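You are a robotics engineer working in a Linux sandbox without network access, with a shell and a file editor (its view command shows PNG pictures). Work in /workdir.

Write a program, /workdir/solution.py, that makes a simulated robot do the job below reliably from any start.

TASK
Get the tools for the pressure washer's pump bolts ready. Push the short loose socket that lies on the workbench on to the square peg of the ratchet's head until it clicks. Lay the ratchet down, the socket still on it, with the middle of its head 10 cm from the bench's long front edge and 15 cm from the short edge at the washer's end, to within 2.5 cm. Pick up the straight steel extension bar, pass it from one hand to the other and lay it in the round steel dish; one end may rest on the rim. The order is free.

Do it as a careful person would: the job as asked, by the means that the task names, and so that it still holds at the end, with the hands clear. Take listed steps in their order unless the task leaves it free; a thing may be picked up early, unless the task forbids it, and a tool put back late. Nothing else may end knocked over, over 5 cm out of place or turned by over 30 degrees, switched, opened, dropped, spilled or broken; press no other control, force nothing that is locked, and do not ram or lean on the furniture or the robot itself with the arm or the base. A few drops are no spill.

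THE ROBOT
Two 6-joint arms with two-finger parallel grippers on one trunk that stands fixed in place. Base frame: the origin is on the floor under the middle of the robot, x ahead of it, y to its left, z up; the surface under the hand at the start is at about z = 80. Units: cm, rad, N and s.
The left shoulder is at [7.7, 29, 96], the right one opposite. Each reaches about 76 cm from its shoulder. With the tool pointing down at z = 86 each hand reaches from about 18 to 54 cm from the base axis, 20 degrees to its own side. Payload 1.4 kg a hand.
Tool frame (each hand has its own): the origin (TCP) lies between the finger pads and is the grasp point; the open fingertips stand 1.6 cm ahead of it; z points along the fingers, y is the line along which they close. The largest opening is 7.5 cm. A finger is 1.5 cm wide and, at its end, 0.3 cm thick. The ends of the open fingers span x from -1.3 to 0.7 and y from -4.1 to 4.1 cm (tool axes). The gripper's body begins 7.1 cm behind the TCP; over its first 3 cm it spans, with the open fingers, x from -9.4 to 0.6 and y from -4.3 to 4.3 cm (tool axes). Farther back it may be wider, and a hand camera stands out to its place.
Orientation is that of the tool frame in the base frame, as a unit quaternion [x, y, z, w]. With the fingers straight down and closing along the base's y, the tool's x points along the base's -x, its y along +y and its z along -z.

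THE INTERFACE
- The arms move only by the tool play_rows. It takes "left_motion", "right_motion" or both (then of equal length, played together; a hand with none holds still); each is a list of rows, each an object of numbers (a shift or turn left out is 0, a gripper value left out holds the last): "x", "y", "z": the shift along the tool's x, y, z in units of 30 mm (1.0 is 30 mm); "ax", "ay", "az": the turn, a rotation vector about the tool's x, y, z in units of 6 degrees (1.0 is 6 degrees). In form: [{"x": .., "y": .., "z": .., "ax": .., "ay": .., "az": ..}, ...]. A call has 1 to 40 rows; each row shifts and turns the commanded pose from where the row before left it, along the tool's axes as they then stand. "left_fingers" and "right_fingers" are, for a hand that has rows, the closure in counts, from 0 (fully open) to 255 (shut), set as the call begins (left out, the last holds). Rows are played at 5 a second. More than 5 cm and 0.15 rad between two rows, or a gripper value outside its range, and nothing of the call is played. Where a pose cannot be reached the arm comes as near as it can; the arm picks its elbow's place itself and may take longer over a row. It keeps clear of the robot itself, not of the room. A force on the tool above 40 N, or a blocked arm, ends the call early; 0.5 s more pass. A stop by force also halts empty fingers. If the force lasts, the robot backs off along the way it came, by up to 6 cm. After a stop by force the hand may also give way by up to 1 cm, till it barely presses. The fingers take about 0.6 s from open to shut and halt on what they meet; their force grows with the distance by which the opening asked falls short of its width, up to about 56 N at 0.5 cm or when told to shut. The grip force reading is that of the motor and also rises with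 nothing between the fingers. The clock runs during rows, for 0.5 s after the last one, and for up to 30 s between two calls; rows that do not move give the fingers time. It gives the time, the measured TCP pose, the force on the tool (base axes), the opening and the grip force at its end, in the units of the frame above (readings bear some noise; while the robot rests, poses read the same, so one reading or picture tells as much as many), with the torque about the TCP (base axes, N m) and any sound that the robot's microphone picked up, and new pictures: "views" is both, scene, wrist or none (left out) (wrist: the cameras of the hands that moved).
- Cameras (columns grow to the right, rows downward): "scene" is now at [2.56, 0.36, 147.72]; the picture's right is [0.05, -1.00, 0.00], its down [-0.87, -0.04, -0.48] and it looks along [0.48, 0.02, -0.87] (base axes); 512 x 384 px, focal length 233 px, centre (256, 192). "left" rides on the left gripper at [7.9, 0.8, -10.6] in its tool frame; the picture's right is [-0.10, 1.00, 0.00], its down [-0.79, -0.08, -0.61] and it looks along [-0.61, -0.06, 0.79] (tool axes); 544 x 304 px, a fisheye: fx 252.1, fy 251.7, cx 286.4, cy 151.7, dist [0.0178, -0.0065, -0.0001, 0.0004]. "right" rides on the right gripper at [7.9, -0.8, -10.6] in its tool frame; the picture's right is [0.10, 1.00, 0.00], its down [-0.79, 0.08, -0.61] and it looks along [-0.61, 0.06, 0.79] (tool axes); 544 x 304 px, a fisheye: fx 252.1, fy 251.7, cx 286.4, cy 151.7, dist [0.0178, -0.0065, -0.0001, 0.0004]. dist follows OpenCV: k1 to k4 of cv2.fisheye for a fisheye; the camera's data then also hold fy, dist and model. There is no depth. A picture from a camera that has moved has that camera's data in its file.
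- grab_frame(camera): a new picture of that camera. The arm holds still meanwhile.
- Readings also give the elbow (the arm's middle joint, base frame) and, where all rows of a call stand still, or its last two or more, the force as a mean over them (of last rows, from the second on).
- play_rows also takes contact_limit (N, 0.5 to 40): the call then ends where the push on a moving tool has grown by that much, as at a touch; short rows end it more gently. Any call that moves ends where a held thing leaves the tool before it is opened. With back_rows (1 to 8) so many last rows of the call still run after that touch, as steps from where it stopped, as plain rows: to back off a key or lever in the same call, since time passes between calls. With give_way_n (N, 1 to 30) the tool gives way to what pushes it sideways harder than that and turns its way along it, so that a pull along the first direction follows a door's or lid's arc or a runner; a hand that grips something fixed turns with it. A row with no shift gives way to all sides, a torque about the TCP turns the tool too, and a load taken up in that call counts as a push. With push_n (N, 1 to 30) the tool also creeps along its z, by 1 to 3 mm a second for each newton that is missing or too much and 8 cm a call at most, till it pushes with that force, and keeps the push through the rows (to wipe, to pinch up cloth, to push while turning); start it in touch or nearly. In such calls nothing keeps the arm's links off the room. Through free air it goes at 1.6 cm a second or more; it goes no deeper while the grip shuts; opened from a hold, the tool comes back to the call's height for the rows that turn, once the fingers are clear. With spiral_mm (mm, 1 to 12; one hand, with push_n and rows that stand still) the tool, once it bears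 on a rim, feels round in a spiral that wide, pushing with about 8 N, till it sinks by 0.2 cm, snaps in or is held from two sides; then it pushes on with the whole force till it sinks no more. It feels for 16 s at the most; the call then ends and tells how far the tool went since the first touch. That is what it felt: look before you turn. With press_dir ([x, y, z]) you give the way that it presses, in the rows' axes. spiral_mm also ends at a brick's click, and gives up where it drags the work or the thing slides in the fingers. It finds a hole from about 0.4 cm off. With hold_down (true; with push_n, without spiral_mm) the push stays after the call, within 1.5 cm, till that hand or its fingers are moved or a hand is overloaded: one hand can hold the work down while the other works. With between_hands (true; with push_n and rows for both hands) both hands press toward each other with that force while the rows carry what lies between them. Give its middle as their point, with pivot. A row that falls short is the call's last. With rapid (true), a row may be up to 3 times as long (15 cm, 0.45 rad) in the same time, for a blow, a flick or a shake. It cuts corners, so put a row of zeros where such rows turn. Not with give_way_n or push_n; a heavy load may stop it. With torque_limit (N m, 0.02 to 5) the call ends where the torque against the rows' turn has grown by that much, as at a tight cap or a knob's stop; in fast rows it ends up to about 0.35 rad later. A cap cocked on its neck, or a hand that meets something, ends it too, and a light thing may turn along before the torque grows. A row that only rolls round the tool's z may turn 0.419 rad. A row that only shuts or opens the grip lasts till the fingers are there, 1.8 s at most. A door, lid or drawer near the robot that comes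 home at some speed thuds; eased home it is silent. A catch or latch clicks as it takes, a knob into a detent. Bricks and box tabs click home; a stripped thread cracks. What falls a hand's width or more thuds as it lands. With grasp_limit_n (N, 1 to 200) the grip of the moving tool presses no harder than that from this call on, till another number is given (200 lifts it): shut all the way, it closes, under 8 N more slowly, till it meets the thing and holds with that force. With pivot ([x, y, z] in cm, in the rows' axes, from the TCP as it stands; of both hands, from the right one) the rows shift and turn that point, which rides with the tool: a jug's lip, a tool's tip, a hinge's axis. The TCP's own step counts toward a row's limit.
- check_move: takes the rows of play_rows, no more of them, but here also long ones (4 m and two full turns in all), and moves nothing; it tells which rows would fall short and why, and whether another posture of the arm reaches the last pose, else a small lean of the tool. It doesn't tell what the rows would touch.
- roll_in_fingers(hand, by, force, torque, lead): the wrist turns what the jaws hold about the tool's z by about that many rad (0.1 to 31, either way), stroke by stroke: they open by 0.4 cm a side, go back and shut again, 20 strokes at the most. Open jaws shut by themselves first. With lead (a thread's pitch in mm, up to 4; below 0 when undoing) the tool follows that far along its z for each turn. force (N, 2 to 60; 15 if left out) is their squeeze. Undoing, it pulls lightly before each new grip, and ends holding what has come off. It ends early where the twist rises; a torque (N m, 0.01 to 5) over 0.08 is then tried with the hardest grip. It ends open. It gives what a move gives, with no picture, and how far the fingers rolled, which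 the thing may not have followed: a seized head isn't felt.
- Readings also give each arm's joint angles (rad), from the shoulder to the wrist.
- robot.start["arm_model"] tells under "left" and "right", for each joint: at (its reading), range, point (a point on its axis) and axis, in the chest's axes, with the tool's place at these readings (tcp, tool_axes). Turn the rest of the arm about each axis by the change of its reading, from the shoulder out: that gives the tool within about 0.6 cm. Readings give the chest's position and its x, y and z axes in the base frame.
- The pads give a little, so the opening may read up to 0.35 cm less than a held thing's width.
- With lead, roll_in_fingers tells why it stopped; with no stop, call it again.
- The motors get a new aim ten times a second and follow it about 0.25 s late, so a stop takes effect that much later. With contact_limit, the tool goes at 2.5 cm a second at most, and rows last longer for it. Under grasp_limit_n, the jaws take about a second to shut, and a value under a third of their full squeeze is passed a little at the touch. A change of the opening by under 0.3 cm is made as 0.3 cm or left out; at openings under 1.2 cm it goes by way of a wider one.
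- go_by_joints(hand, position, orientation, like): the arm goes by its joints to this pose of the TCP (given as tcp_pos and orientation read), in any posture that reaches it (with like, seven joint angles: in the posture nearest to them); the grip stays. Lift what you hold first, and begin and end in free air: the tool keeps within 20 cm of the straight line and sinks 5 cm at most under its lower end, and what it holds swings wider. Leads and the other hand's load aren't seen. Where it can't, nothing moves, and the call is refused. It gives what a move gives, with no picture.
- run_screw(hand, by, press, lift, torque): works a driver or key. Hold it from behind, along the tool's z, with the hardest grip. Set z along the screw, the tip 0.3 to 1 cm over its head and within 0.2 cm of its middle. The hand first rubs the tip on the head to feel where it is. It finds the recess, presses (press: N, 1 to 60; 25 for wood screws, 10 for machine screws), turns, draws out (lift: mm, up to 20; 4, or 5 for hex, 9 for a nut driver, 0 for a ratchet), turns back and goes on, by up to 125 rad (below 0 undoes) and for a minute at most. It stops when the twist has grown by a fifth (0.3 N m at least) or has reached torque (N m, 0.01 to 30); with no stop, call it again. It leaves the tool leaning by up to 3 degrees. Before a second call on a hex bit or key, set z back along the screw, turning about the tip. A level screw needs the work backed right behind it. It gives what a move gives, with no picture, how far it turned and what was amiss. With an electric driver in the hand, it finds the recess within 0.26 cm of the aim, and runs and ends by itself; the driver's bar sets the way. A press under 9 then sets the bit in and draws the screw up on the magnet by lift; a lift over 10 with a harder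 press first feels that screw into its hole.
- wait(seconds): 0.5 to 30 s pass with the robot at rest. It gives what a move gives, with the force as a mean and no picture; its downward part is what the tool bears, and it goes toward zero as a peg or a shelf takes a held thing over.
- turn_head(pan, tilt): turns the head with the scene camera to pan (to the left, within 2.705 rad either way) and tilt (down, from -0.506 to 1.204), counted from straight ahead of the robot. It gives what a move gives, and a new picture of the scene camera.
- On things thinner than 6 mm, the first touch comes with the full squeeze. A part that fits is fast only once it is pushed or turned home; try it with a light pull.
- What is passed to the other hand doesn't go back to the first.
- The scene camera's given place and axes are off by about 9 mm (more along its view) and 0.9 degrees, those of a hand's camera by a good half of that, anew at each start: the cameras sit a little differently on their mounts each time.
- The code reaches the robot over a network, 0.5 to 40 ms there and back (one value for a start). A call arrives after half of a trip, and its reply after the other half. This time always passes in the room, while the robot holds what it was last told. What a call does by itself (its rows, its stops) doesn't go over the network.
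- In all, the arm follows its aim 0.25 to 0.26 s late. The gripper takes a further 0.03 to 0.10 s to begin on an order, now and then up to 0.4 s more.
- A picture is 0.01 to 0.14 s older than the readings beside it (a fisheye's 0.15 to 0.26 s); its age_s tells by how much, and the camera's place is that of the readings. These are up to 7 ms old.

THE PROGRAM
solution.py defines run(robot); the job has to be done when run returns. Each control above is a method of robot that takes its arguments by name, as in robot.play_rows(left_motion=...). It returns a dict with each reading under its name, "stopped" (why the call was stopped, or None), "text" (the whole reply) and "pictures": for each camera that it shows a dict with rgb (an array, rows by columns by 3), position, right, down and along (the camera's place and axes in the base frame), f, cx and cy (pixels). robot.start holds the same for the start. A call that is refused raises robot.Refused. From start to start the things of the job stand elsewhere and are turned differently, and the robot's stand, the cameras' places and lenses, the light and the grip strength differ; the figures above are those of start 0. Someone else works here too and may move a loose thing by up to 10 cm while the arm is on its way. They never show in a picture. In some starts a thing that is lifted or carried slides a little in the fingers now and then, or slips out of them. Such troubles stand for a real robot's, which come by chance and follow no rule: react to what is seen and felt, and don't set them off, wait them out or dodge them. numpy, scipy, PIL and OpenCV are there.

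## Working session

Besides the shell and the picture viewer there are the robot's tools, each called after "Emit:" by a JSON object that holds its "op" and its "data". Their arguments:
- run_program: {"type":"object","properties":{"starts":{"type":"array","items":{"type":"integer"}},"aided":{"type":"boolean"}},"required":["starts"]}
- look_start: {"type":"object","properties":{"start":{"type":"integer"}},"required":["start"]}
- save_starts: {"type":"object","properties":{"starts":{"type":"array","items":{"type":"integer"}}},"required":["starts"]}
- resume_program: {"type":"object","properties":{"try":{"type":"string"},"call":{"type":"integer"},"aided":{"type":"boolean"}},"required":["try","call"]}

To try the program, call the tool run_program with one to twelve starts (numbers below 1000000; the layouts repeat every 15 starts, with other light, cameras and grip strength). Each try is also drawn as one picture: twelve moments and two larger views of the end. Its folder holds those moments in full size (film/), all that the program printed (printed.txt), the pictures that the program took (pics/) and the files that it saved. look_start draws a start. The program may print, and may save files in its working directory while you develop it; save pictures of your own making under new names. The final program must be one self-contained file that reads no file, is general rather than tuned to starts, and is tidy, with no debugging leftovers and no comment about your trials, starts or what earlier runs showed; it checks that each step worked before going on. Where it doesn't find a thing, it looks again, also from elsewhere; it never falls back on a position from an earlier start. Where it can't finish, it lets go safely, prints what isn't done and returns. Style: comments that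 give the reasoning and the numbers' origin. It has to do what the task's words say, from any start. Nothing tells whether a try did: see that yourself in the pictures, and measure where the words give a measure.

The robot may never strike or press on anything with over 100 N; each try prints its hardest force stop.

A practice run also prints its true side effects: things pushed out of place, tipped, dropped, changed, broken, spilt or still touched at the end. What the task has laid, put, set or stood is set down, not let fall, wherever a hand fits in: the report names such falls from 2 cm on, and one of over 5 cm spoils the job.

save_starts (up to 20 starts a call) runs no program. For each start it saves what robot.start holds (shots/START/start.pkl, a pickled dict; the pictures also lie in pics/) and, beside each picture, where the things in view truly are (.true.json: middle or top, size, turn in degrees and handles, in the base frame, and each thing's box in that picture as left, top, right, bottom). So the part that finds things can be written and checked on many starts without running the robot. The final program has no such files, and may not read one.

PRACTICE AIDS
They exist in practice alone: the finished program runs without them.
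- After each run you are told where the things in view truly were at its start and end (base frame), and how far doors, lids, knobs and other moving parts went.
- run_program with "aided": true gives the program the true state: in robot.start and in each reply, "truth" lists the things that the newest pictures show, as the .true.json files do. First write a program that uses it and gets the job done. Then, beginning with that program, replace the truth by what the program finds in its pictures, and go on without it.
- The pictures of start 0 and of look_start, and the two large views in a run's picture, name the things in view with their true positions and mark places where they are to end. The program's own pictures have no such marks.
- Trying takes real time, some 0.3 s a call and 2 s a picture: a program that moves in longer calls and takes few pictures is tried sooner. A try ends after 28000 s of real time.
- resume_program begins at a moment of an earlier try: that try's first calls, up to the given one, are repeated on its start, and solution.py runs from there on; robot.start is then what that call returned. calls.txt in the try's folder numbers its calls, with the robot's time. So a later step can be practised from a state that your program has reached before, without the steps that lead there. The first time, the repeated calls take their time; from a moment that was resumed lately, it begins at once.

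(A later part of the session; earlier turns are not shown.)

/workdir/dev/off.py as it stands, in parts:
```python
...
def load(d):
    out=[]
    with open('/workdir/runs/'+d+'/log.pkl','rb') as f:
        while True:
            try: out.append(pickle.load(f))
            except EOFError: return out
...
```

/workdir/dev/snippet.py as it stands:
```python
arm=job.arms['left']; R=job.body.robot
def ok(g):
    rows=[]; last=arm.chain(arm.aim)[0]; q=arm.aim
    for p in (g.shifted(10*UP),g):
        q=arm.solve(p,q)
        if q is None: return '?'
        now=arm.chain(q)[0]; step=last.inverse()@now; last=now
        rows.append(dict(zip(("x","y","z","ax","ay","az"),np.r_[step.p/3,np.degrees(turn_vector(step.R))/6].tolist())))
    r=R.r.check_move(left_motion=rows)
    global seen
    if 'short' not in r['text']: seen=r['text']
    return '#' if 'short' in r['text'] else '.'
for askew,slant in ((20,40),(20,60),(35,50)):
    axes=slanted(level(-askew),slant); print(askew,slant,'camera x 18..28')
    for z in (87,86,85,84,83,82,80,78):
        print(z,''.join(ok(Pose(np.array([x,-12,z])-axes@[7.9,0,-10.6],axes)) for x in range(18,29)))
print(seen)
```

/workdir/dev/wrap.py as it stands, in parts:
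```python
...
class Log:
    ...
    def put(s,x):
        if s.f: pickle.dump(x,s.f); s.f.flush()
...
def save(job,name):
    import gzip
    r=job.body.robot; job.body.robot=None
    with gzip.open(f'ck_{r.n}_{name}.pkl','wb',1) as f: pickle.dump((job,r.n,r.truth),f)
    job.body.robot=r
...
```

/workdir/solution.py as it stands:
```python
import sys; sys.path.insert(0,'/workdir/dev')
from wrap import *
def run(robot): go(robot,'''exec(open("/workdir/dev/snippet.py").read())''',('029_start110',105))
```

View /workdir/runs/029_start100/film.png

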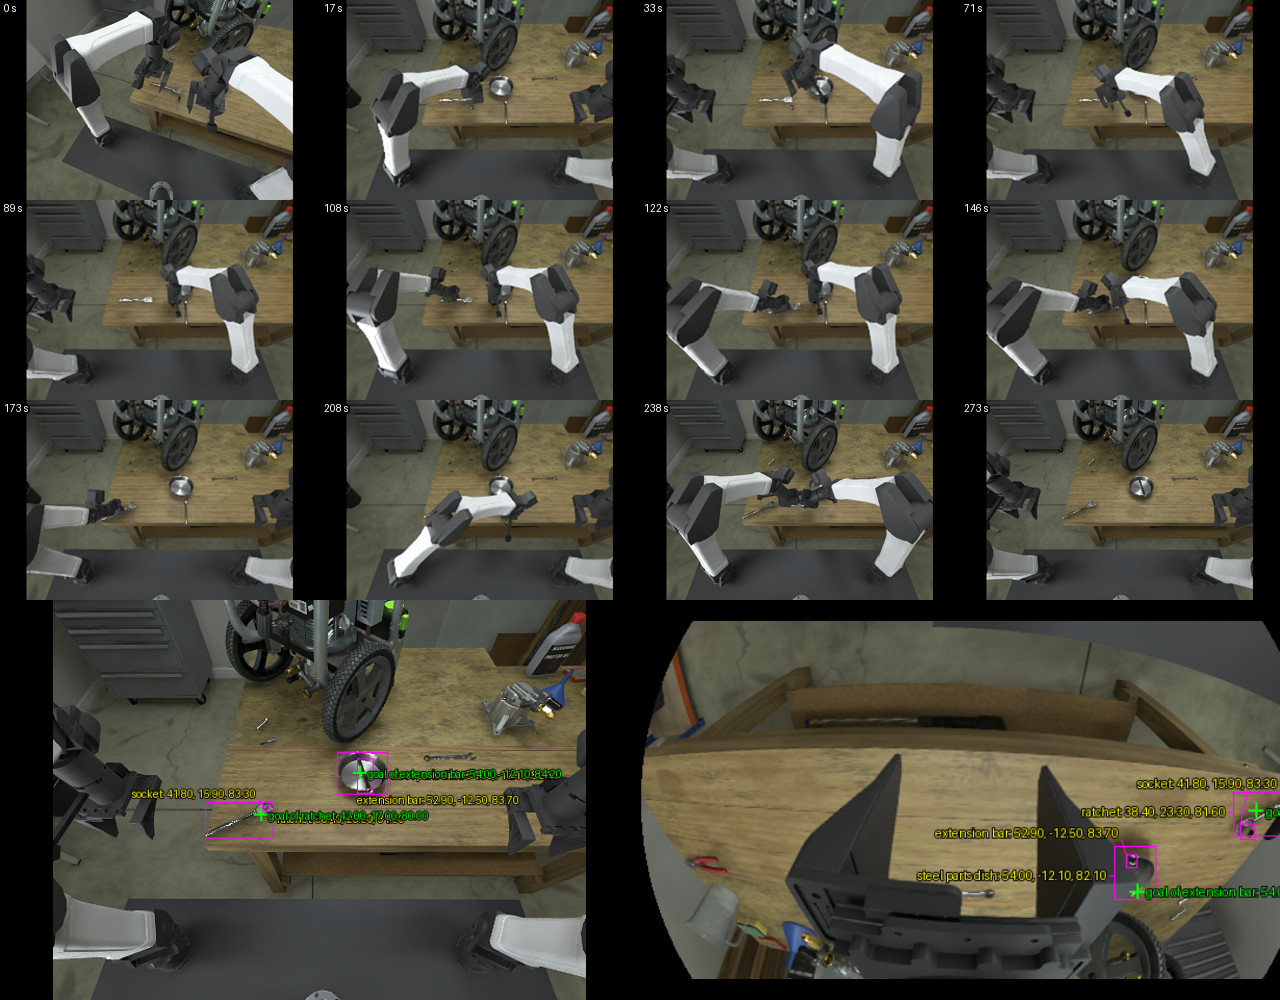

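```bash
cd /workdir && grep -h -E "bar grip|grasped|both|bar offered|dish goal|set down right|locate dish|^#[0-9]+ \[" runs/029_start1{01,02,03,04,05}/dev.txt | cut -c1-200; cat runs/029_start100/calls.txt | tail -40 | cut -c1-200
```

```text
#22 grasped 0.09 1.86 [-0.12  0.01  0.02] [('sock', [40.0, 0.0, 81.4], -90.0, 0)]
#34 grasped 0.14 1.16 [ 0.13 -0.11  0.03] [('ratc', [43.5, 4.0, 81.6], -91.0, 19)]
#75 bar grip 35 20 0 0.36
#84 grasped 0.25 1.11 [ 0.11 -0.2   0.15] [('exte', [36.8, -20.0, 80.7], -113.0, 91)]
#86 bar offered [38.88 -4.11 86.01] [('exte', [38.5, -3.2, 86.3], 179.0, 89)]
#94 both 1.59 1.08 [3.  1.2 0. ] [ 1.9 -1.4 -2.1] [('exte', [38.5, -2.7, 86.1], 177.0, 88)]
#99 locate dish [ 53.44 -17.64  80.  ] 0.0 0.53 []
#99 dish goal [ 46.89 -18.48  84.48] 0.63
#104 set down right [ 0.49  0.19 -0.44] [4.5 1.8 2.1]
#105 [('exte', [52.8, -17.1, 83.7], 117.0, 103), ('stee', [54.0, -17.0, 82.1], -90.0, 0)]
#109 [('exte', [52.7, -17.2, 83.7], 118.0, 103), ('stee', [53.7, -17.1, 82.1], -90.0, 0)]
#22 grasped 0.1 1.85 [-0.11 -0.06 -0.2 ] [('sock', [35.0, 4.9, 81.4], -90.0, 1)]
#31 grasped 0.03 1.15 [ 0.06 -0.01  0.05] [('ratc', [47.7, 10.6, 81.6], -90.0, 18)]
#71 bar grip 30 0 0 0.45
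#80 grasped 0.18 1.1 [ 0.05 -0.05  0.17] [('exte', [31.9, -14.0, 80.7], -92.0, 91)]
#82 bar offered [34.17  1.58 85.78] [('exte', [33.8, 1.8, 85.9], 178.0, 89)]
#90 both 1.67 1.1 [-2.9 -4.5  3.2] [ 2.6  2.9 -2.4] [('exte', [34.0, 3.7, 85.3], 173.0, 86)]
#95 locate dish [ 49.34 -11.22  80.  ] 0.0 0.45 []
#95 dish goal [ 42.88 -12.56  84.48] 0.68
#101 set down right [0.07 0.08 1.16] [-0.2 -1.2 15. ]
#102 [('exte', [47.9, -12.2, 83.7], 116.0, 102), ('stee', [49.0, -12.0, 82.2], -90.0, 1)]
#106 [('exte', [47.8, -12.2, 83.6], 119.0, 103), ('stee', [48.9, -12.1, 82.1], -90.0, 0)]
#22 grasped 0.13 1.86 [-0.07 -0.09 -0.06] [('sock', [45.0, -5.0, 81.4], -90.0, 0)]
#33 grasped 0.12 1.16 [ 0.11 -0.14  0.12] [('ratc', [51.5, 0.3, 81.6], -91.0, 16)]
#77 bar grip 45 35 15 0.35
#86 grasped 0.29 0.0 [ 0.29 -0.25 -0.26] [('exte', [39.4, -29.8, 80.7], -121.0, 92)]
#22 grasped 0.14 1.87 [-0.12 -0.08 -0.01] [('sock', [40.0, 0.0, 81.4], -90.0, 1)]
#32 grasped 0.08 1.15 [ 0.   -0.17  0.1 ] [('ratc', [51.3, 8.7, 81.6], -91.0, 21)]
#74 bar grip 35 20 0 0.37
#83 grasped 0.38 1.12 [ 0.21 -0.72  0.39] [('exte', [36.8, -20.7, 80.7], -113.0, 91)]
#85 bar offered [39.12 -3.98 86.4 ] [('exte', [38.9, -3.8, 86.7], 179.0, 90)]
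#93 both 1.58 1.12 [ 0.3 -0.4  0.3] [ 2.3 -0.9 -1.5] [('exte', [38.8, -2.9, 86.3], 173.0, 89)]
#98 locate dish [ 53.68 -17.14  80.  ] 0.0 0.48 []
#98 dish goal [ 47.13 -18.01  84.48] 0.62
#103 set down right [ 0.56  0.15 -0.21] [1.4 0.7 2.7]
#104 [('exte', [52.7, -17.3, 83.7], 145.0, 104), ('stee', [54.0, -17.0, 82.1], -90.0, 0)]
#108 [('exte', [52.6, -17.2, 83.7], -172.0, 104), ('stee', [53.8, -17.0, 82.1], -89.0, 0)]
#23 grasped 0.04 1.87 [-0.04  0.04  0.03] [('sock', [35.0, 0.1, 81.4], -90.0, 1)]
#35 grasped 0.06 1.14 [ 0.07 -0.06  0.07] [('ratc', [46.2, 7.5, 81.6], -91.0, 18)]
#80 bar grip 30 12 0 0.33
#89 grasped 0.37 1.09 [ 0.11 -0.26  0.43] [('exte', [31.8, -19.7, 80.8], -105.0, 92)]
#91 bar offered [34.2  -3.85 86.34] [('exte', [34.0, -3.0, 86.7], 177.0, 88)]
#99 both 1.72 1.09 [ 2.  -2.5  3.8] [ 2.5  0.1 -3.7] [('exte', [33.8, -1.1, 85.8], 172.0, 85)]
#104 locate dish [ 48.62 -17.49  80.  ] 0.0 0.46 []
#104 dish goal [ 42.09 -18.43  84.48] 0.75
#110 set down right [-0.13 -0.04  1.19] [-6.6 -2.  16.3]
#111 [('exte', [48.0, -17.2, 83.9], 116.0, 104), ('stee', [49.0, -17.0, 82.1], -90.0, 0)]
#115 [('exte', [48.0, -17.2, 83.6], 117.0, 103), ('stee', [49.0, -17.1, 82.1], -92.0, 0)]
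70 182.1 s play_rows
71 183.4 s play_rows
72 186.9 s play_rows
73 196.2 s play_rows
74 204.3 s play_rows
75 206.2 s play_rows
76 207.7 s play_rows
77 208.5 s play_rows
78 209.2 s play_rows
79 210.0 s play_rows
80 210.7 s play_rows
81 212.1 s play_rows
82 214.0 s play_rows
83 217.6 s play_rows
84 224.2 s play_rows
85 228.7 s play_rows
86 230.6 s play_rows
87 232.7 s play_rows
88 233.8 s play_rows
89 234.7 s play_rows
90 235.5 s play_rows
91 236.2 s play_rows
92 238.1 s play_rows
93 239.9 s play_rows
94 242.0 s play_rows
95 243.1 s play_rows
96 246.5 s play_rows
97 251.9 s play_rows
98 254.2 s play_rows
99 255.9 s play_rows
100 256.6 s play_rows
101 257.4 s play_rows
102 259.1 s play_rows
103 260.4 s play_rows
104 261.5 s play_rows
105 263.3 s play_rows
106 265.4 s play_rows
107 266.7 s play_rows
108 268.5 s play_rows
109 273.0 s play_rows
```

```bash
cd /workdir && cat old/src_029/[a-e]_*.py > /tmp/fb.py && grep -n "def fit_socket" -A22 /tmp/fb.py | head -40 && cat >> /tmp/fb.py <<'E'


class Log:
    def __init__(self, robot):
        import pickle
        self.r, self.n, self.start, self.Refused = robot, 0, robot.start, robot.Refused
        self.f = open("log.pkl", "wb")
        self.put = lambda x: (pickle.dump(x, self.f), self.f.flush())
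        self.put(("start", {}, self.start))

    def __getattr__(self, name):
        def call(**k):
            self.n += 1
            out = getattr(self.r, name)(**k)
            self.put((name, k, out))
            ex = " | ".join(l for l in out.get("text", "").split("\n") if l and not l.startswith(("left_", "right_", "clock", "chest", "head pan", "left joints", "right joints")))
            if ex:
                note(f"   [{name}] {ex}")
            return out
        return call


OUT = []


def note(*a):
    print(f"#{OUT[1].n}", *[round(float(x), 2) if isinstance(x, (float, np.floating)) else x for x in a], file=OUT[0], flush=True)


def truth(*a):
    return ""


def run(robot):
    np.set_printoptions(precision=2, suppress=True, linewidth=220)
    OUT[:] = [open("dev.txt", "w"), Log(robot)]
    try:
        Job(OUT[1]).do()
    except (Setback, robot.Refused) as trouble:
        print("Not done:", trouble)
E
cp /tmp/fb.py solution.py && python3 -c "import solution" && echo ok
```

```text
684:def fit_socket(view, socket):
685-    """Slides a held socket (origin at its foot, z up its axis, y along the jaws' line) between
686-    the pads till its dark mouth meets the one in the view: (pose, score). The rim round the
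687-    mouth may be dark or bright, so the radius is left open."""
688-    outward = np.array([level(a) for a in range(0, 360, 6)])
689-
690-    def score(x, sigma):
691-        points = socket.at(x[1] * outward + [x[0], 0, SOCKET_LENGTH])
692-        return np.tanh(contrast(view, points, outward @ socket.R.T, sigma) / 0.5).mean()
693-
694-    start = max((np.array([a, radius]) for a in np.arange(-0.8, 0.81, 0.05) for radius in (0.8, 0.9)),
695-                key=lambda x: score(x, 1.2))
696-    x, best = climb(lambda x: score(start + x, 0.7), [0.04, 0.04], 4)
697-    return socket @ Pose([start[0] + x[0], 0, 0]), best
698-
699-
700-class Head:
701-    """The ratchet's head in its own axes: from the peg's foot, x away from the handle and z up
702-    the peg. Its chrome shows any shade, but the two screws are always dark and its edges stay."""
703-
704-    PEG_HALF, PEG_TOP = 0.45, 1.08
705-    RING = 0.87
706-    SCREWS = np.array([[-1.77, 0.605, 0], [-1.77, -0.605, 0]])
--
1262:    def fit_socket_on(self):
1263-        self.take_socket()
1264-        self.carry_socket_aside()
1265-        self.take_ratchet()
1266-        self.hold_head_ready()
1267-        head = self.find_head()
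1268-        for aside in (0, 0.12, -0.12, 0, 0.24, -0.24):
1269-            head, entered = self.seek_hole(head, [0, aside])
1270-            if entered and self.push_home(head):
1271-                self.let_go("right", 3.5)
1272-                self.park("right")
1273-                return
1274-        raise Setback("the socket does not go on to the peg")
1275-
1276-    def lay_ratchet(self):
1277-        body = self.body
ok
```

Emit:
{"op": "run_program", "data": {"starts": [200,201,202,203,204,205,206,207,209,210,211,212]}}

```text
start 200: the program ran to its end; ended at 322 s after 134 calls; force stops 0; side effects: none; picture: runs/032_start200/film.png
truly, at the start (base frame, cm): ratchet middle [46.3, 4.4, 81.6], turned -90.0 degrees; workbench top [73.2, -52.4, 80.0], turned -90.0 degrees; extension bar middle [36.8, -23.8, 80.7], turned -91.0 degrees; steel parts dish middle [54.0, -22.0, 82.1], turned -90.0 degrees; socket middle [40.0, -5.0, 81.3], turned -90.0 degrees; pump bolt middle [69.5, 8.8, 80.6], turned -138.0 degrees; right washer wheel middle [73.5, -21.4, 95.3], turned to 0.0 degrees (shut 0.0, open 360.0)
truly, at the end (base frame, cm): ratchet middle [38.8, 13.6, 81.6], turned -61.0 degrees; workbench top [73.2, -52.4, 80.0], turned -90.0 degrees; extension bar middle [51.9, -22.0, 83.6], turned -175.0 degrees; steel parts dish middle [53.9, -22.0, 82.1], turned -89.0 degrees; socket middle [42.2, 6.2, 83.3], turned -61.0 degrees
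truly, parts that move: right washer wheel turns from 0 (shut) to 360 (open) degrees: 0 at the start, 0 to 0 on the way, 0 at the end; old pump inlet nut turns from 0 (shut) to 360 (open) degrees: -0 at the start, -0 to -0 on the way, -0 at the end; right engine lug slides from 0 (shut) to 0 (open) mm: 0 at the start, 0 to 0 on the way, 0 at the end; oil filler neck slides from 0 (shut) to 0 (open) mm: -0 at the start, -0 to -0 on the way, -0 at the end

start 201: the program ran to its end; ended at 273 s after 108 calls; force stops 0; side effects: parts dish was pushed out of place; picture: runs/032_start201/film.png
truly, at the start (base frame, cm): ratchet middle [44.9, 9.5, 81.6], turned -90.0 degrees; workbench top [68.2, -42.4, 80.0], turned -90.0 degrees; extension bar middle [31.8, -13.8, 80.7], turned -91.0 degrees; steel parts dish middle [49.0, -12.0, 82.1], turned -90.0 degrees; socket middle [35.0, 5.0, 81.3], turned -90.0 degrees; right washer wheel middle [68.5, -11.4, 95.3], turned to 0.0 degrees (shut 0.0, open 360.0); pump bolt middle [64.5, 18.8, 80.6], turned -138.0 degrees
truly, at the end (base frame, cm): ratchet middle [33.7, 23.3, 81.6], turned -62.0 degrees; workbench top [68.2, -42.4, 80.0], turned -90.0 degrees; extension bar middle [47.8, -22.2, 84.2], turned 73.0 degrees; steel parts dish middle [52.7, -20.7, 82.1], turned -136.0 degrees; socket middle [36.9, 15.9, 83.3], turned -61.0 degrees; spanner middle [57.5, -42.0, 80.4], turned -86.0 degrees
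truly, parts that move: right washer wheel turns from 0 (shut) to 360 (open) degrees: 0 at the start, 0 to 0 on the way, 0 at the end; old pump inlet nut turns from 0 (shut) to 360 (open) degrees: -0 at the start, -0 to -0 on the way, -0 at the end; right engine lug slides from 0 (shut) to 0 (open) mm: 0 at the start, 0 to 0 on the way, 0 at the end

start 202: the program ran to its end; ended at 268 s after 112 calls; force stops 0; side effects: none; picture: runs/032_start202/film.png
truly, at the start (base frame, cm): ratchet middle [55.9, 6.1, 81.6], turned -90.0 degrees; workbench top [78.2, -47.4, 80.0], turned -90.0 degrees; extension bar middle [41.8, -18.8, 80.7], turned -91.0 degrees; steel parts dish middle [59.0, -17.0, 82.1], turned -90.0 degrees; socket middle [45.0, 0.0, 81.3], turned -90.0 degrees
truly, at the end (base frame, cm): ratchet middle [43.3, 18.5, 81.6], turned -62.0 degrees; workbench top [78.2, -47.4, 80.0], turned -90.0 degrees; extension bar middle [57.6, -17.2, 83.7], turned -174.0 degrees; steel parts dish middle [58.7, -17.1, 82.1], turned -91.0 degrees; socket middle [46.5, 11.0, 83.3], turned -63.0 degrees
truly, parts that move: right washer wheel turns from 0 (shut) to 360 (open) degrees: 0 at the start, 0 to 0 on the way, 0 at the end; old pump inlet nut turns from 0 (shut) to 360 (open) degrees: -0 at the start, -0 to -0 on the way, -0 at the end; right engine lug slides from 0 (shut) to 0 (open) mm: 0 at the start, 0 to 0 on the way, 0 at the end; oil filler neck slides from 0 (shut) to 0 (open) mm: -0 at the start, -0 to -0 on the way, -0 at the end

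start 203: the program ran to its end; ended at 266 s after 110 calls; force stops 0; side effects: none; picture: runs/032_start203/film.png
truly, at the start (base frame, cm): ratchet middle [45.1, 4.1, 81.6], turned -90.0 degrees; workbench top [73.2, -47.4, 80.0], turned -90.0 degrees; extension bar middle [36.8, -18.8, 80.7], turned -91.0 degrees; steel parts dish middle [54.0, -17.0, 82.1], turned -90.0 degrees; socket middle [40.0, 0.0, 81.3], turned -90.0 degrees; right washer wheel middle [73.5, -16.4, 95.3], turned to 0.0 degrees (shut 0.0, open 360.0); pump bolt middle [69.5, 13.8, 80.6], turned -138.0 degrees
truly, at the end (base frame, cm): ratchet middle [38.8, 19.0, 81.6], turned -62.0 degrees; workbench top [73.2, -47.4, 80.0], turned -90.0 degrees; extension bar middle [52.6, -17.4, 83.7], turned -168.0 degrees; steel parts dish middle [53.9, -17.1, 82.1], turned -91.0 degrees; socket middle [42.5, 11.8, 83.5], turned -61.0 degrees; spanner middle [62.5, -47.0, 80.4], turned -86.0 degrees
truly, parts that move: right washer wheel turns from 0 (shut) to 360 (open) degrees: 0 at the start, 0 to 0 on the way, 0 at the end; old pump inlet nut turns from 0 (shut) to 360 (open) degrees: -0 at the start, -0 to -0 on the way, -0 at the end; right engine lug slides from 0 (shut) to 0 (open) mm: 0 at the start, 0 to 0 on the way, 0 at the end; oil filler neck slides from 0 (shut) to 0 (open) mm: -0 at the start, -0 to -0 on the way, -0 at the end

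start 204: the program ran to its end; ended at 268 s after 108 calls; force stops 0; side effects: none; picture: runs/032_start204/film.png
truly, at the start (base frame, cm): ratchet middle [53.0, 2.3, 81.6], turned -90.0 degrees; workbench top [73.2, -52.4, 80.0], turned -90.0 degrees; extension bar middle [36.8, -23.8, 80.7], turned -91.0 degrees; steel parts dish middle [54.0, -22.0, 82.1], turned -90.0 degrees; socket middle [40.0, -5.0, 81.3], turned -90.0 degrees
truly, at the end (base frame, cm): ratchet middle [38.2, 13.2, 81.6], turned -62.0 degrees; workbench top [73.2, -52.4, 80.0], turned -90.0 degrees; extension bar middle [51.3, -22.0, 83.7], turned -175.0 degrees; steel parts dish middle [53.8, -22.0, 82.1], turned -90.0 degrees; socket middle [41.4, 5.8, 83.3], turned -62.0 degrees; spanner middle [62.5, -52.0, 80.4], turned -86.0 degrees
truly, parts that move: right washer wheel turns from 0 (shut) to 360 (open) degrees: 0 at the start, 0 to 0 on the way, 0 at the end; old pump inlet nut turns from 0 (shut) to 360 (open) degrees: -0 at the start, -0 to -0 on the way, -0 at the end; right engine lug slides from 0 (shut) to 0 (open) mm: 0 at the start, 0 to 0 on the way, 0 at the end; oil filler neck slides from 0 (shut) to 0 (open) mm: -0 at the start, -0 to -0 on the way, -0 at the end

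start 205: the program ran to its end; ended at 278 s after 118 calls; force stops 0; side effects: none; picture: runs/032_start205/film.png
truly, at the start (base frame, cm): ratchet middle [45.2, 14.8, 81.6], turned -90.0 degrees; workbench top [73.2, -42.4, 80.0], turned -90.0 degrees; extension bar middle [36.8, -13.8, 80.7], turned -91.0 degrees; steel parts dish middle [54.0, -12.0, 82.1], turned -90.0 degrees; socket middle [40.0, 5.0, 81.3], turned -90.0 degrees
truly, at the end (base frame, cm): ratchet middle [38.7, 23.6, 81.6], turned -60.0 degrees; workbench top [73.2, -42.4, 80.0], turned -90.0 degrees; extension bar middle [52.8, -12.3, 83.6], turned 118.0 degrees; steel parts dish middle [53.8, -12.1, 82.1], turned -90.0 degrees; socket middle [42.2, 16.3, 83.3], turned -60.0 degrees
truly, parts that move: right washer wheel turns from 0 (shut) to 360 (open) degrees: 0 at the start, 0 to 0 on the way, 0 at the end; old pump inlet nut turns from 0 (shut) to 360 (open) degrees: -0 at the start, -0 to -0 on the way, -0 at the end

start 206: the program ran to its end; ended at 260 s after 105 calls; force stops 0; side effects: none; picture: runs/032_start206/film.png
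truly, at the start (base frame, cm): ratchet middle [43.5, 3.9, 81.6], turned -90.0 degrees; workbench top [73.2, -47.4, 80.0], turned -90.0 degrees; extension bar middle [36.8, -18.8, 80.7], turned -91.0 degrees; steel parts dish middle [54.0, -17.0, 82.1], turned -90.0 degrees; socket middle [40.0, 0.0, 81.3], turned -90.0 degrees; pump bolt middle [69.5, 13.8, 80.6], turned -138.0 degrees; right washer wheel middle [73.5, -16.4, 95.3], turned to 0.0 degrees (shut 0.0, open 360.0)
truly, at the end (base frame, cm): ratchet middle [38.4, 18.6, 81.6], turned -61.0 degrees; workbench top [73.2, -47.4, 80.0], turned -90.0 degrees; extension bar middle [52.9, -17.0, 83.7], turned 118.0 degrees; steel parts dish middle [54.0, -17.0, 82.1], turned -90.0 degrees; socket middle [41.7, 11.2, 83.3], turned -61.0 degrees; spanner middle [62.5, -47.0, 80.4], turned -86.0 degrees
truly, parts that move: right washer wheel turns from 0 (shut) to 360 (open) degrees: 0 at the start, 0 to 0 on the way, 0 at the end; old pump inlet nut turns from 0 (shut) to 360 (open) degrees: -0 at the start, -0 to -0 on the way, -0 at the end

start 207: the program ran to its end; ended at 268 s after 111 calls; force stops 0; side effects: none; picture: runs/032_start207/film.png
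truly, at the start (base frame, cm): ratchet middle [47.6, 10.6, 81.6], turned -90.0 degrees; workbench top [68.2, -42.4, 80.0], turned -90.0 degrees; extension bar middle [31.8, -13.8, 80.7], turned -91.0 degrees; steel parts dish middle [49.0, -12.0, 82.1], turned -90.0 degrees; socket middle [35.0, 5.0, 81.3], turned -90.0 degrees; pump bolt middle [64.5, 18.8, 80.6], turned -138.0 degrees; right washer wheel middle [68.5, -11.4, 95.3], turned to 0.0 degrees (shut 0.0, open 360.0)
truly, at the end (base frame, cm): ratchet middle [34.0, 23.2, 81.6], turned -62.0 degrees; workbench top [68.2, -42.4, 80.0], turned -90.0 degrees; extension bar middle [48.0, -12.3, 83.7], turned 123.0 degrees; steel parts dish middle [49.0, -11.9, 82.1], turned -88.0 degrees; socket middle [37.2, 15.8, 83.3], turned -61.0 degrees; spanner middle [57.5, -42.0, 80.4], turned -86.0 degrees
truly, parts that move: right washer wheel turns from 0 (shut) to 360 (open) degrees: 0 at the start, 0 to 0 on the way, 0 at the end; old pump inlet nut turns from 0 (shut) to 360 (open) degrees: -0 at the start, -0 to -0 on the way, -0 at the end; right engine lug slides from 0 (shut) to 0 (open) mm: 0 at the start, 0 to 0 on the way, 0 at the end

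start 209: the program ran to its end; ended at 268 s after 110 calls; force stops 0; side effects: none; picture: runs/032_start209/film.png
truly, at the start (base frame, cm): ratchet middle [51.2, 8.6, 81.6], turned -90.0 degrees; workbench top [73.2, -47.3, 80.0], turned -90.0 degrees; extension bar middle [36.9, -18.8, 80.7], turned -91.0 degrees; steel parts dish middle [54.0, -17.0, 82.1], turned -90.0 degrees; socket middle [40.0, 0.0, 81.3], turned -90.0 degrees; pump bolt middle [69.5, 13.8, 80.6], turned -138.0 degrees
truly, at the end (base frame, cm): ratchet middle [38.6, 18.5, 81.6], turned -62.0 degrees; workbench top [73.2, -47.3, 80.0], turned -90.0 degrees; extension bar middle [52.6, -17.4, 83.7], turned 118.0 degrees; steel parts dish middle [53.9, -17.1, 82.1], turned -90.0 degrees; socket middle [41.9, 11.1, 83.3], turned -61.0 degrees; spanner middle [62.5, -47.0, 80.4], turned -86.0 degrees
truly, parts that move: right washer wheel turns from 0 (shut) to 360 (open) degrees: 0 at the start, 0 to 0 on the way, 0 at the end; old pump inlet nut turns from 0 (shut) to 360 (open) degrees: -0 at the start, -0 to -0 on the way, -0 at the end; right engine lug slides from 0 (shut) to 0 (open) mm: 0 at the start, 0 to 0 on the way, 0 at the end; oil filler neck slides from 0 (shut) to 0 (open) mm: -0 at the start, -0 to -0 on the way, -0 at the end

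start 210: the program ran to its end; ended at 269 s after 113 calls; force stops 0; side effects: none; picture: runs/032_start210/film.png
truly, at the start (base frame, cm): ratchet middle [46.1, 7.4, 81.6], turned -90.0 degrees; workbench top [68.3, -47.3, 80.0], turned -90.0 degrees; extension bar middle [31.9, -18.8, 80.7], turned -91.0 degrees; steel parts dish middle [49.0, -17.0, 82.1], turned -90.0 degrees; socket middle [35.0, 0.0, 81.3], turned -90.0 degrees; right washer wheel middle [68.5, -16.3, 95.3], turned to 0.0 degrees (shut 0.0, open 360.0)
truly, at the end (base frame, cm): ratchet middle [33.9, 18.4, 81.6], turned -62.0 degrees; workbench top [68.3, -47.3, 80.0], turned -90.0 degrees; extension bar middle [47.9, -17.4, 83.7], turned 118.0 degrees; steel parts dish middle [49.0, -17.0, 82.1], turned -90.0 degrees; socket middle [37.1, 11.0, 83.3], turned -62.0 degrees; spanner middle [57.5, -47.0, 80.4], turned -86.0 degrees
truly, parts that move: right washer wheel turns from 0 (shut) to 360 (open) degrees: 0 at the start, 0 to 0 on the way, 0 at the end; old pump inlet nut turns from 0 (shut) to 360 (open) degrees: -0 at the start, -0 to -0 on the way, -0 at the end; right engine lug slides from 0 (shut) to 0 (open) mm: 0 at the start, 0 to 0 on the way, 0 at the end

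start 211: the program ran to its end; ended at 270 s after 111 calls; force stops 0; side effects: none; picture: runs/032_start211/film.png
truly, at the start (base frame, cm): ratchet middle [47.8, 12.6, 81.6], turned -90.0 degrees; workbench top [73.2, -42.3, 80.0], turned -90.0 degrees; extension bar middle [36.9, -13.8, 80.7], turned -91.0 degrees; steel parts dish middle [54.0, -12.0, 82.1], turned -90.0 degrees; socket middle [40.0, 5.0, 81.3], turned -90.0 degrees; pump bolt middle [69.5, 18.8, 80.6], turned -138.0 degrees
truly, at the end (base frame, cm): ratchet middle [38.4, 23.9, 81.6], turned -61.0 degrees; workbench top [73.2, -42.3, 80.0], turned -90.0 degrees; extension bar middle [52.9, -12.0, 83.7], turned 120.0 degrees; steel parts dish middle [54.0, -12.0, 82.1], turned -90.0 degrees; socket middle [41.8, 16.5, 83.3], turned -61.0 degrees; spanner middle [62.5, -42.0, 80.4], turned -86.0 degrees
truly, parts that move: right washer wheel turns from 0 (shut) to 360 (open) degrees: 0 at the start, 0 to 0 on the way, 0 at the end; old pump inlet nut turns from 0 (shut) to 360 (open) degrees: -0 at the start, -0 to -0 on the way, -0 at the end; right engine lug slides from 0 (shut) to 0 (open) mm: 0 at the start, 0 to 0 on the way, 0 at the end

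start 212: the program ran to its end; ended at 262 s after 109 calls; force stops 0; side effects: none; picture: runs/032_start212/film.png
truly, at the start (base frame, cm): ratchet middle [48.3, 4.9, 81.6], turned -90.0 degrees; workbench top [73.2, -47.4, 80.0], turned -90.0 degrees; extension bar middle [36.8, -18.8, 80.7], turned -91.0 degrees; steel parts dish middle [54.0, -17.0, 82.1], turned -90.0 degrees; socket middle [40.0, 0.0, 81.3], turned -90.0 degrees; right washer wheel middle [73.5, -16.4, 95.3], turned to 0.0 degrees (shut 0.0, open 360.0); pump bolt middle [69.5, 13.8, 80.6], turned -138.0 degrees
truly, at the end (base frame, cm): ratchet middle [38.7, 18.5, 81.6], turned -60.0 degrees; workbench top [73.2, -47.4, 80.0], turned -90.0 degrees; extension bar middle [52.4, -17.1, 83.7], turned 118.0 degrees; steel parts dish middle [53.8, -17.1, 82.1], turned -91.0 degrees; socket middle [42.2, 11.1, 83.3], turned -60.0 degrees; spanner middle [62.5, -47.0, 80.4], turned -86.0 degrees
truly, parts that move: right washer wheel turns from 0 (shut) to 360 (open) degrees: 0 at the start, 0 to 0 on the way, 0 at the end; old pump inlet nut turns from 0 (shut) to 360 (open) degrees: -0 at the start, -0 to -0 on the way, -0 at the end; right engine lug slides from 0 (shut) to 0 (open) mm: 0 at the start, 0 to 0 on the way, 0 at the end
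```

```bash
cd /workdir && cat runs/032_start201/dev.txt | cut -c1-220; echo; cat runs/032_start200/dev.txt | cut -c1-200; grep -h "slide " runs/032_*/dev.txt | wc -l
```

```text
#16 stock dish [ 49.08 -10.64  80.  ] 0.0 0.68
#16 stock ratchet [44.37  9.74 80.  ] -88.38 0.69
#16 stock extension bar [ 32.62 -13.14  80.  ] -1.88 0.59
#16 stock socket [34.48  5.91 80.  ] 0.0 0.81
#17 locate socket [34.56  6.06 80.  ] 0.0 0.86 
#18 grasp socket shift [0.04 0.   0.  ] 0.77 
#22 grasped 0.06 1.86 [ 0.03 -0.03  0.04] 
#23 socket in hand [ 0.01 -0.    2.37] [ 0. -0. -1.] 0.82 [ 0.   -0.01 -1.  ] [ 0.01  0.02 -0.07]
#26 locate ratchet [44.44  9.78 80.  ] -87.5 0.75 
#27 grasp ratchet shift [0.   0.07 0.  ] 0.59 
#32 grasped 0.08 1.16 [ 0.03 -0.05 -0.  ] 
#40 set down left [ 1.3  -0.79  0.06] [-4.1  2.2 12.3]
#40 work place [34.03  2.57 82.15] [35.33  1.8  82.83] 
#43 prior roll 16.06 -75.98
#43 head [35.33  1.8  82.83] [35.49  2.24 82.15] 1.27 roll 16.81 -75.13 2.0 
#46 landed -0.03 [35.66  2.31 82.17]
#46 slide [-0.03  0.01  0.23] foot [-0.26  0.15  1.08] dark 0.62 slid [-0. -0.] 0.88 F [-3.3 -1.8  3.5] 
#47 slide [ 0.28 -0.17  0.23] foot [0.02 0.18 1.05] dark 0.64 slid [-0. -0.] 0.88 F [-1.3 -0.6  3.3] 
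#48 slide [ 0.25 -0.36  0.23] foot [ 0.25 -0.01  1.03] dark 0.66 slid [0. 0.] 0.87 F [-1.6 -2.9  3.3] 
#49 slide [ 0.05 -0.36  0.23] foot [ 0.29 -0.02  1.11] dark 0.7 slid [0. 0.] 0.87 F [0.9 0.5 2.5] 
#50 slide [-0.15 -0.34  0.23] foot [0.03 0.07 0.81] dark 0.66 slid [0. 0.] 0.88 F [-1.6 -2.1  2. ] 
#52 push 10 0.66 [-5.9 -2.8 11.2] 
#53    [play_rows] heard: snap
#53 push 20 1.31 [-8.8 -6.  20.3] 
#54 eased [2.6 2.5 4. ]
#68 set down left [ 0.93 -0.05  0.51] [3.9 0.7 1.8]
#72 locate ratchet [32.89 24.12 80.  ] -59.12 0.69 
#72 laid [ 10.66 -14.99   1.51] 
#73 locate extension bar [ 32.93 -12.92  80.  ] -2.25 0.68 
#73 bar grip 30 0 0 0.46
#74 grasp extension bar shift [0.   0.06 0.  ] 0.68 
#79 grasped 0.14 1.1 [ 0.03 -0.24  0.14] 
#81 bar offered [34.02  1.73 86.88] 
#89 both 1.59 1.1 [-2.2 -3.6  3. ] [ 2.6  2.1 -2.4] 
#94 locate dish [ 50.29 -14.56  80.  ] 0.0 0.49 
#95 locate dish [ 50.09 -19.89  80.  ] 0.0 0.43 
#96 locate dish [ 49.44 -20.56  80.  ] 0.0 0.49 
#96 dish goal [ 42.87 -21.27  84.48] 0.75
#102 set down right [ 0.04  0.34 -0.8 ] [-2.6 -1.6 11.2]
#103 
#107 

#16 stock dish [ 54.48 -20.76  80.  ] 0.0 0.66
#16 stock ratchet [46.24  4.42 80.  ] -89.0 0.72
#16 stock extension bar [ 38.11 -23.1   80.  ] -2.63 0.62
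#16 stock socket [40.08 -4.08 80.  ] 0.0 0.79
#17 locate socket [40.16 -4.04 80.  ] 0.0 0.88 
#18 grasp socket shift [0.04 0.   0.  ] 0.76 
#23 grasped 0.11 1.87 [-0.03 -0.06 -0.23] 
#24 socket in hand [-0.1  -0.    2.07] [ 0. -0. -1.] 0.83 [ 0.   -0.01 -1.  ] [-0.04  0.04 -0.09]
#27 locate ratchet [46.33  4.38 80.  ] -88.25 0.75 
#28 grasp ratchet shift [0.   0.06 0.  ] 0.55 
#32 grasped 0.13 1.16 [ 0.15 -0.01  0.16] 
#41 set down left [ 0.99 -0.79  0.05] [-0.6 -0.7  6.2]
#41 work place [39.64 -7.53 82.15] [40.7 -8.3 82.7] 
#44 prior roll 14.52 -76.63
#44 head [40.7 -8.3 82.7] [40.77 -7.81 82.15] 1.56 roll 7.77 -76.17 1.0 
#48 landed -0.03 [40.76 -7.92 82.11]
#48 slide [-0.01 -0.16  0.03] foot [-0.13  0.08  1.08] dark 1.02 slid [0.03 0.  ] 0.88 F [2.6 2.4 4.6] 
#49 slide [ 0.28 -0.35  0.03] foot [-0.13  0.05  1.13] dark 0.99 slid [ 0.04 -0.  ] 0.86 F [2.1 1.3 4. ] 
#50 slide [ 0.47 -0.42  0.03] foot [-0.02 -0.02  0.89] dark 1.0 slid [ 0.04 -0.  ] 0.88 F [-2.6 -0.7  1.4] 
#52 push 10 0.39 [-1.9 -0.1 10.6] 
#53 eased [-1.  -0.5  4.7]
#58 landed -0.15 [41.2  -7.95 82.02]
#58 slide [-0.18  0.41  1.58] foot [-0.01 -0.15  1.03] dark 0.86 slid [0.03 0.  ] 0.89 F [-5.  -2.4  0.7] 
#59 slide [-0.17  0.76  1.58] foot [ 0.02 -0.09  1.04] dark 0.9 slid [0.01 0.  ] 0.9 F [-1.5 -0.4  0.2] 
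#60 slide [-0.19  0.96  1.58] foot [-0.01 -0.05  1.  ] dark 0.91 slid [0.01 0.  ] 0.9 F [-5.2 -1.9 -0.3] 
#61 slide [-0.18  1.16  1.58] foot [-0.02 -0.02  0.99] dark 0.91 slid [ 0.01 -0.  ] 0.88 F [-3.8 -2.9  0.6] 
#62 slide [-0.16  1.35  1.58] foot [-0.02 -0.01  1.04] dark 0.95 slid [ 0.01 -0.  ] 0.9 F [-2.2 -0.8  0.2] 
#63 slide [-0.13  1.55  1.58] foot [-0.01  0.    1.06] dark 1.01 slid [ 0.01 -0.  ] 0.89 F [-3.5 -1.7  0.3] 
#64 slide [-0.11  1.75  1.58] foot [-0.03 -0.03  0.98] dark 0.98 slid [0.01 0.  ] 0.86 F [-0.5  1.1  0.9] 
#65 slide [-0.08  1.95  1.58] foot [0.02 0.04 0.95] dark 1.12 slid [ 0.01 -0.  ] 0.89 F [-0.3  1.3  1.2] 
#66 slide [-0.12  2.14  1.58] foot [-0.02  0.02  1.04] dark 1.08 slid [ 0.02 -0.  ] 0.89 F [-4.8 -2.7 -1.5] 
#67 slide [-0.09  2.34  1.58] foot [-0.    0.34  1.15] dark 0.99 slid [ 0.01 -0.  ] 0.89 F [0.4 1.  0.9] 
#68 slide [-0.09  2.14  1.58] foot [0.02 0.62 1.1 ] dark 1.08 slid [ 0.01 -0.  ] 0.9 F [-0.1 -0.2  1.2] 
#69 slide [-0.1   1.94  1.58] foot [0.02 0.63 1.12] dark 1.06 slid [0. 0.] 0.89 F [2.  1.4 2. ] 
#70 slide [-0.1   1.74  1.58] foot [0.03 0.64 1.18] dark 1.0 slid [0.01 0.  ] 0.9 F [2.8 0.8 1.9] 
#71 slide [-0.12  1.54  1.58] foot [0.03 0.63 1.2 ] dark 1.02 slid [0. 0.] 0.88 F [-1.2  0.2  1. ] 
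#77 landed 0.12 [41.34 -7.71 82.17]
#77 slide [-0.48  0.44  1.44] foot [0.09 0.03 1.08] dark 0.89 slid [ 0.01 -0.  ] 0.89 F [-4.5 -4.2  2.1] 
#78 slide [-0.65  0.14  1.44] foot [-0.01  0.05  0.83] dark 0.92 slid [0. 0.] 0.89 F [-4.2 -3.7  0.9] 
#80 push 10 0.66 [-0.8  0.5 10.8] 
#81 push 20 0.89 [-4.  -1.9 20. ] 
#82    [play_rows] heard: snap
#82 push 25 1.46 [-4.6 -0.3 25. ] 
#83 eased [-2.5 -1.3  4.5]
#96 set down left [ 0.6  -0.11  0.1 ] [-1.  -0.6  3.3]
#100 locate ratchet [38.88 14.1  80.  ] -59.75 0.68 
#100 laid [ 10.71 -14.91   1.51] 
#101 locate extension bar [ 38.44 -23.16  80.  ] -3.63 0.7 
#101 bar grip 40 30 0 0.31
#102 grasp extension bar shift [-0.    0.19  0.  ] 0.67 
#110 grasped 0.19 1.13 [ 0.06 -0.5   0.23] 
#112 bar offered [39.53 -8.26 86.15] 
#118 both 1.41 1.13 [-0.5 -0.6  0.9] [ 2.8 -3.  -2.6] 
#123 locate dish [ 54.33 -21.06  80.  ] 0.0 0.49 
#123 dish goal [ 47.75 -21.66  84.48] 0.63
#128 set down right [0.62 0.12 0.09] [2.9 0.  3.6]
#129 
#133 
56
```

View /workdir/runs/032_start201/film.png

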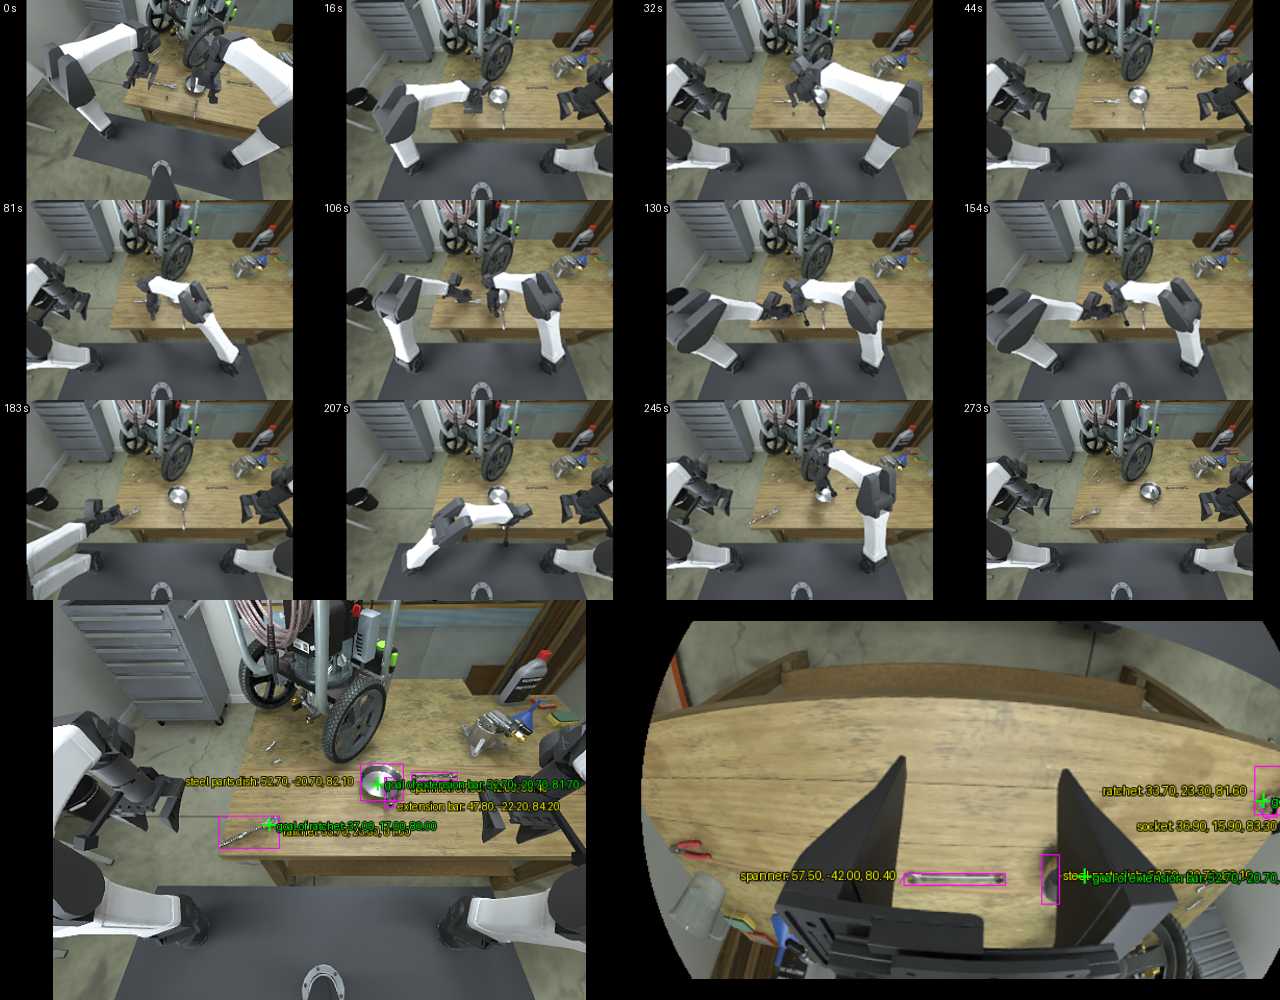

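```bash
cd /workdir && ls runs/032_start201/pics | grep png | tail -12 | tr '\n' ' '; cat dev/mont.py | head -20; python3 - <<'E'
import sys; sys.path.insert(0,'/workdir/dev')
import pickle, numpy as np
from PIL import Image
L=[]
f=open('/workdir/runs/032_start201/log.pkl','rb')
while True:
    try: L.append(pickle.load(f))
    except EOFError: break
ims=[]
for i in (89,94,95,96,103,107):
    n,k,r=L[i]; print(i,r['clock'],r['right_tcp_pos'],r['right_orientation'],r['right_contact_force'],r['right_finger_gap'],r.get('heard'))
    ims.append(r['pictures']['right']['rgb'])
Image.fromarray(np.vstack([np.hstack(ims[:2]),np.hstack(ims[2:4]),np.hstack(ims[4:])])).save('/tmp/m0.png')
E
```

```text
067_right.png 094_left.png 095_left.png 097_left.png 107_right.png 114_right.png 114_scene.png 119_right.png 121_right.png 122_right.png 130_right.png 134_right.png import sys
from PIL import Image, ImageDraw
def mont(files,out,cols=3,scale=1.0,rot=True,crop=None):
    ims=[]
    for f in files:
        im=Image.open(f).convert('RGB')
        if rot and 'scene' not in f and ('left' in f or 'right' in f): im=im.rotate(180)
        if crop: im=im.crop(crop)
        im=im.resize((int(im.width*scale),int(im.height*scale)),Image.LANCZOS)
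        ImageDraw.Draw(im).text((3,3),f.split('/')[-1],fill=(255,255,0))
        ims.append(im)
    w=max(i.width for i in ims);h=max(i.height for i in ims)
    W=Image.new('RGB',(w*cols,h*((len(ims)+cols-1)//cols)))
    for i,im in enumerate(ims): W.paste(im,(w*(i%cols),h*(i//cols)))
    W.save(out)
if __name__=='__main__':
    mont(sys.argv[4:],sys.argv[1],int(sys.argv[2]),float(sys.argv[3]))
89 232.9 [34.26, -3.07, 86.5] [0.675, -0.649, -0.205, -0.285] [-2.2, -3.6, 3.0] 1.59 None
94 245.1 [44.97, -11.37, 93.03] [-0.133, 0.987, 0.04, 0.081] [-3.8, 0.3, -1.4] 1.45 None
95 248.2 [46.93, -16.74, 93.01] [-0.088, 0.993, 0.01, 0.084] [0.5, 2.5, -1.6] 1.45 None
96 251.2 [46.22, -22.99, 92.5] [-0.044, 0.996, -0.015, 0.071] [4.6, 0.6, 0.1] 1.45 None
103 262.2 [42.65, -22.11, 83.58] [-0.032, 0.984, 0.002, 0.174] [-2.9, -1.3, 10.3] 1.48 None
107 269.5 [45.34, -22.2, 92.69] [-0.05, 0.996, 0.006, 0.078] [-4.4, -0.6, -1.1] 7.51 None
```

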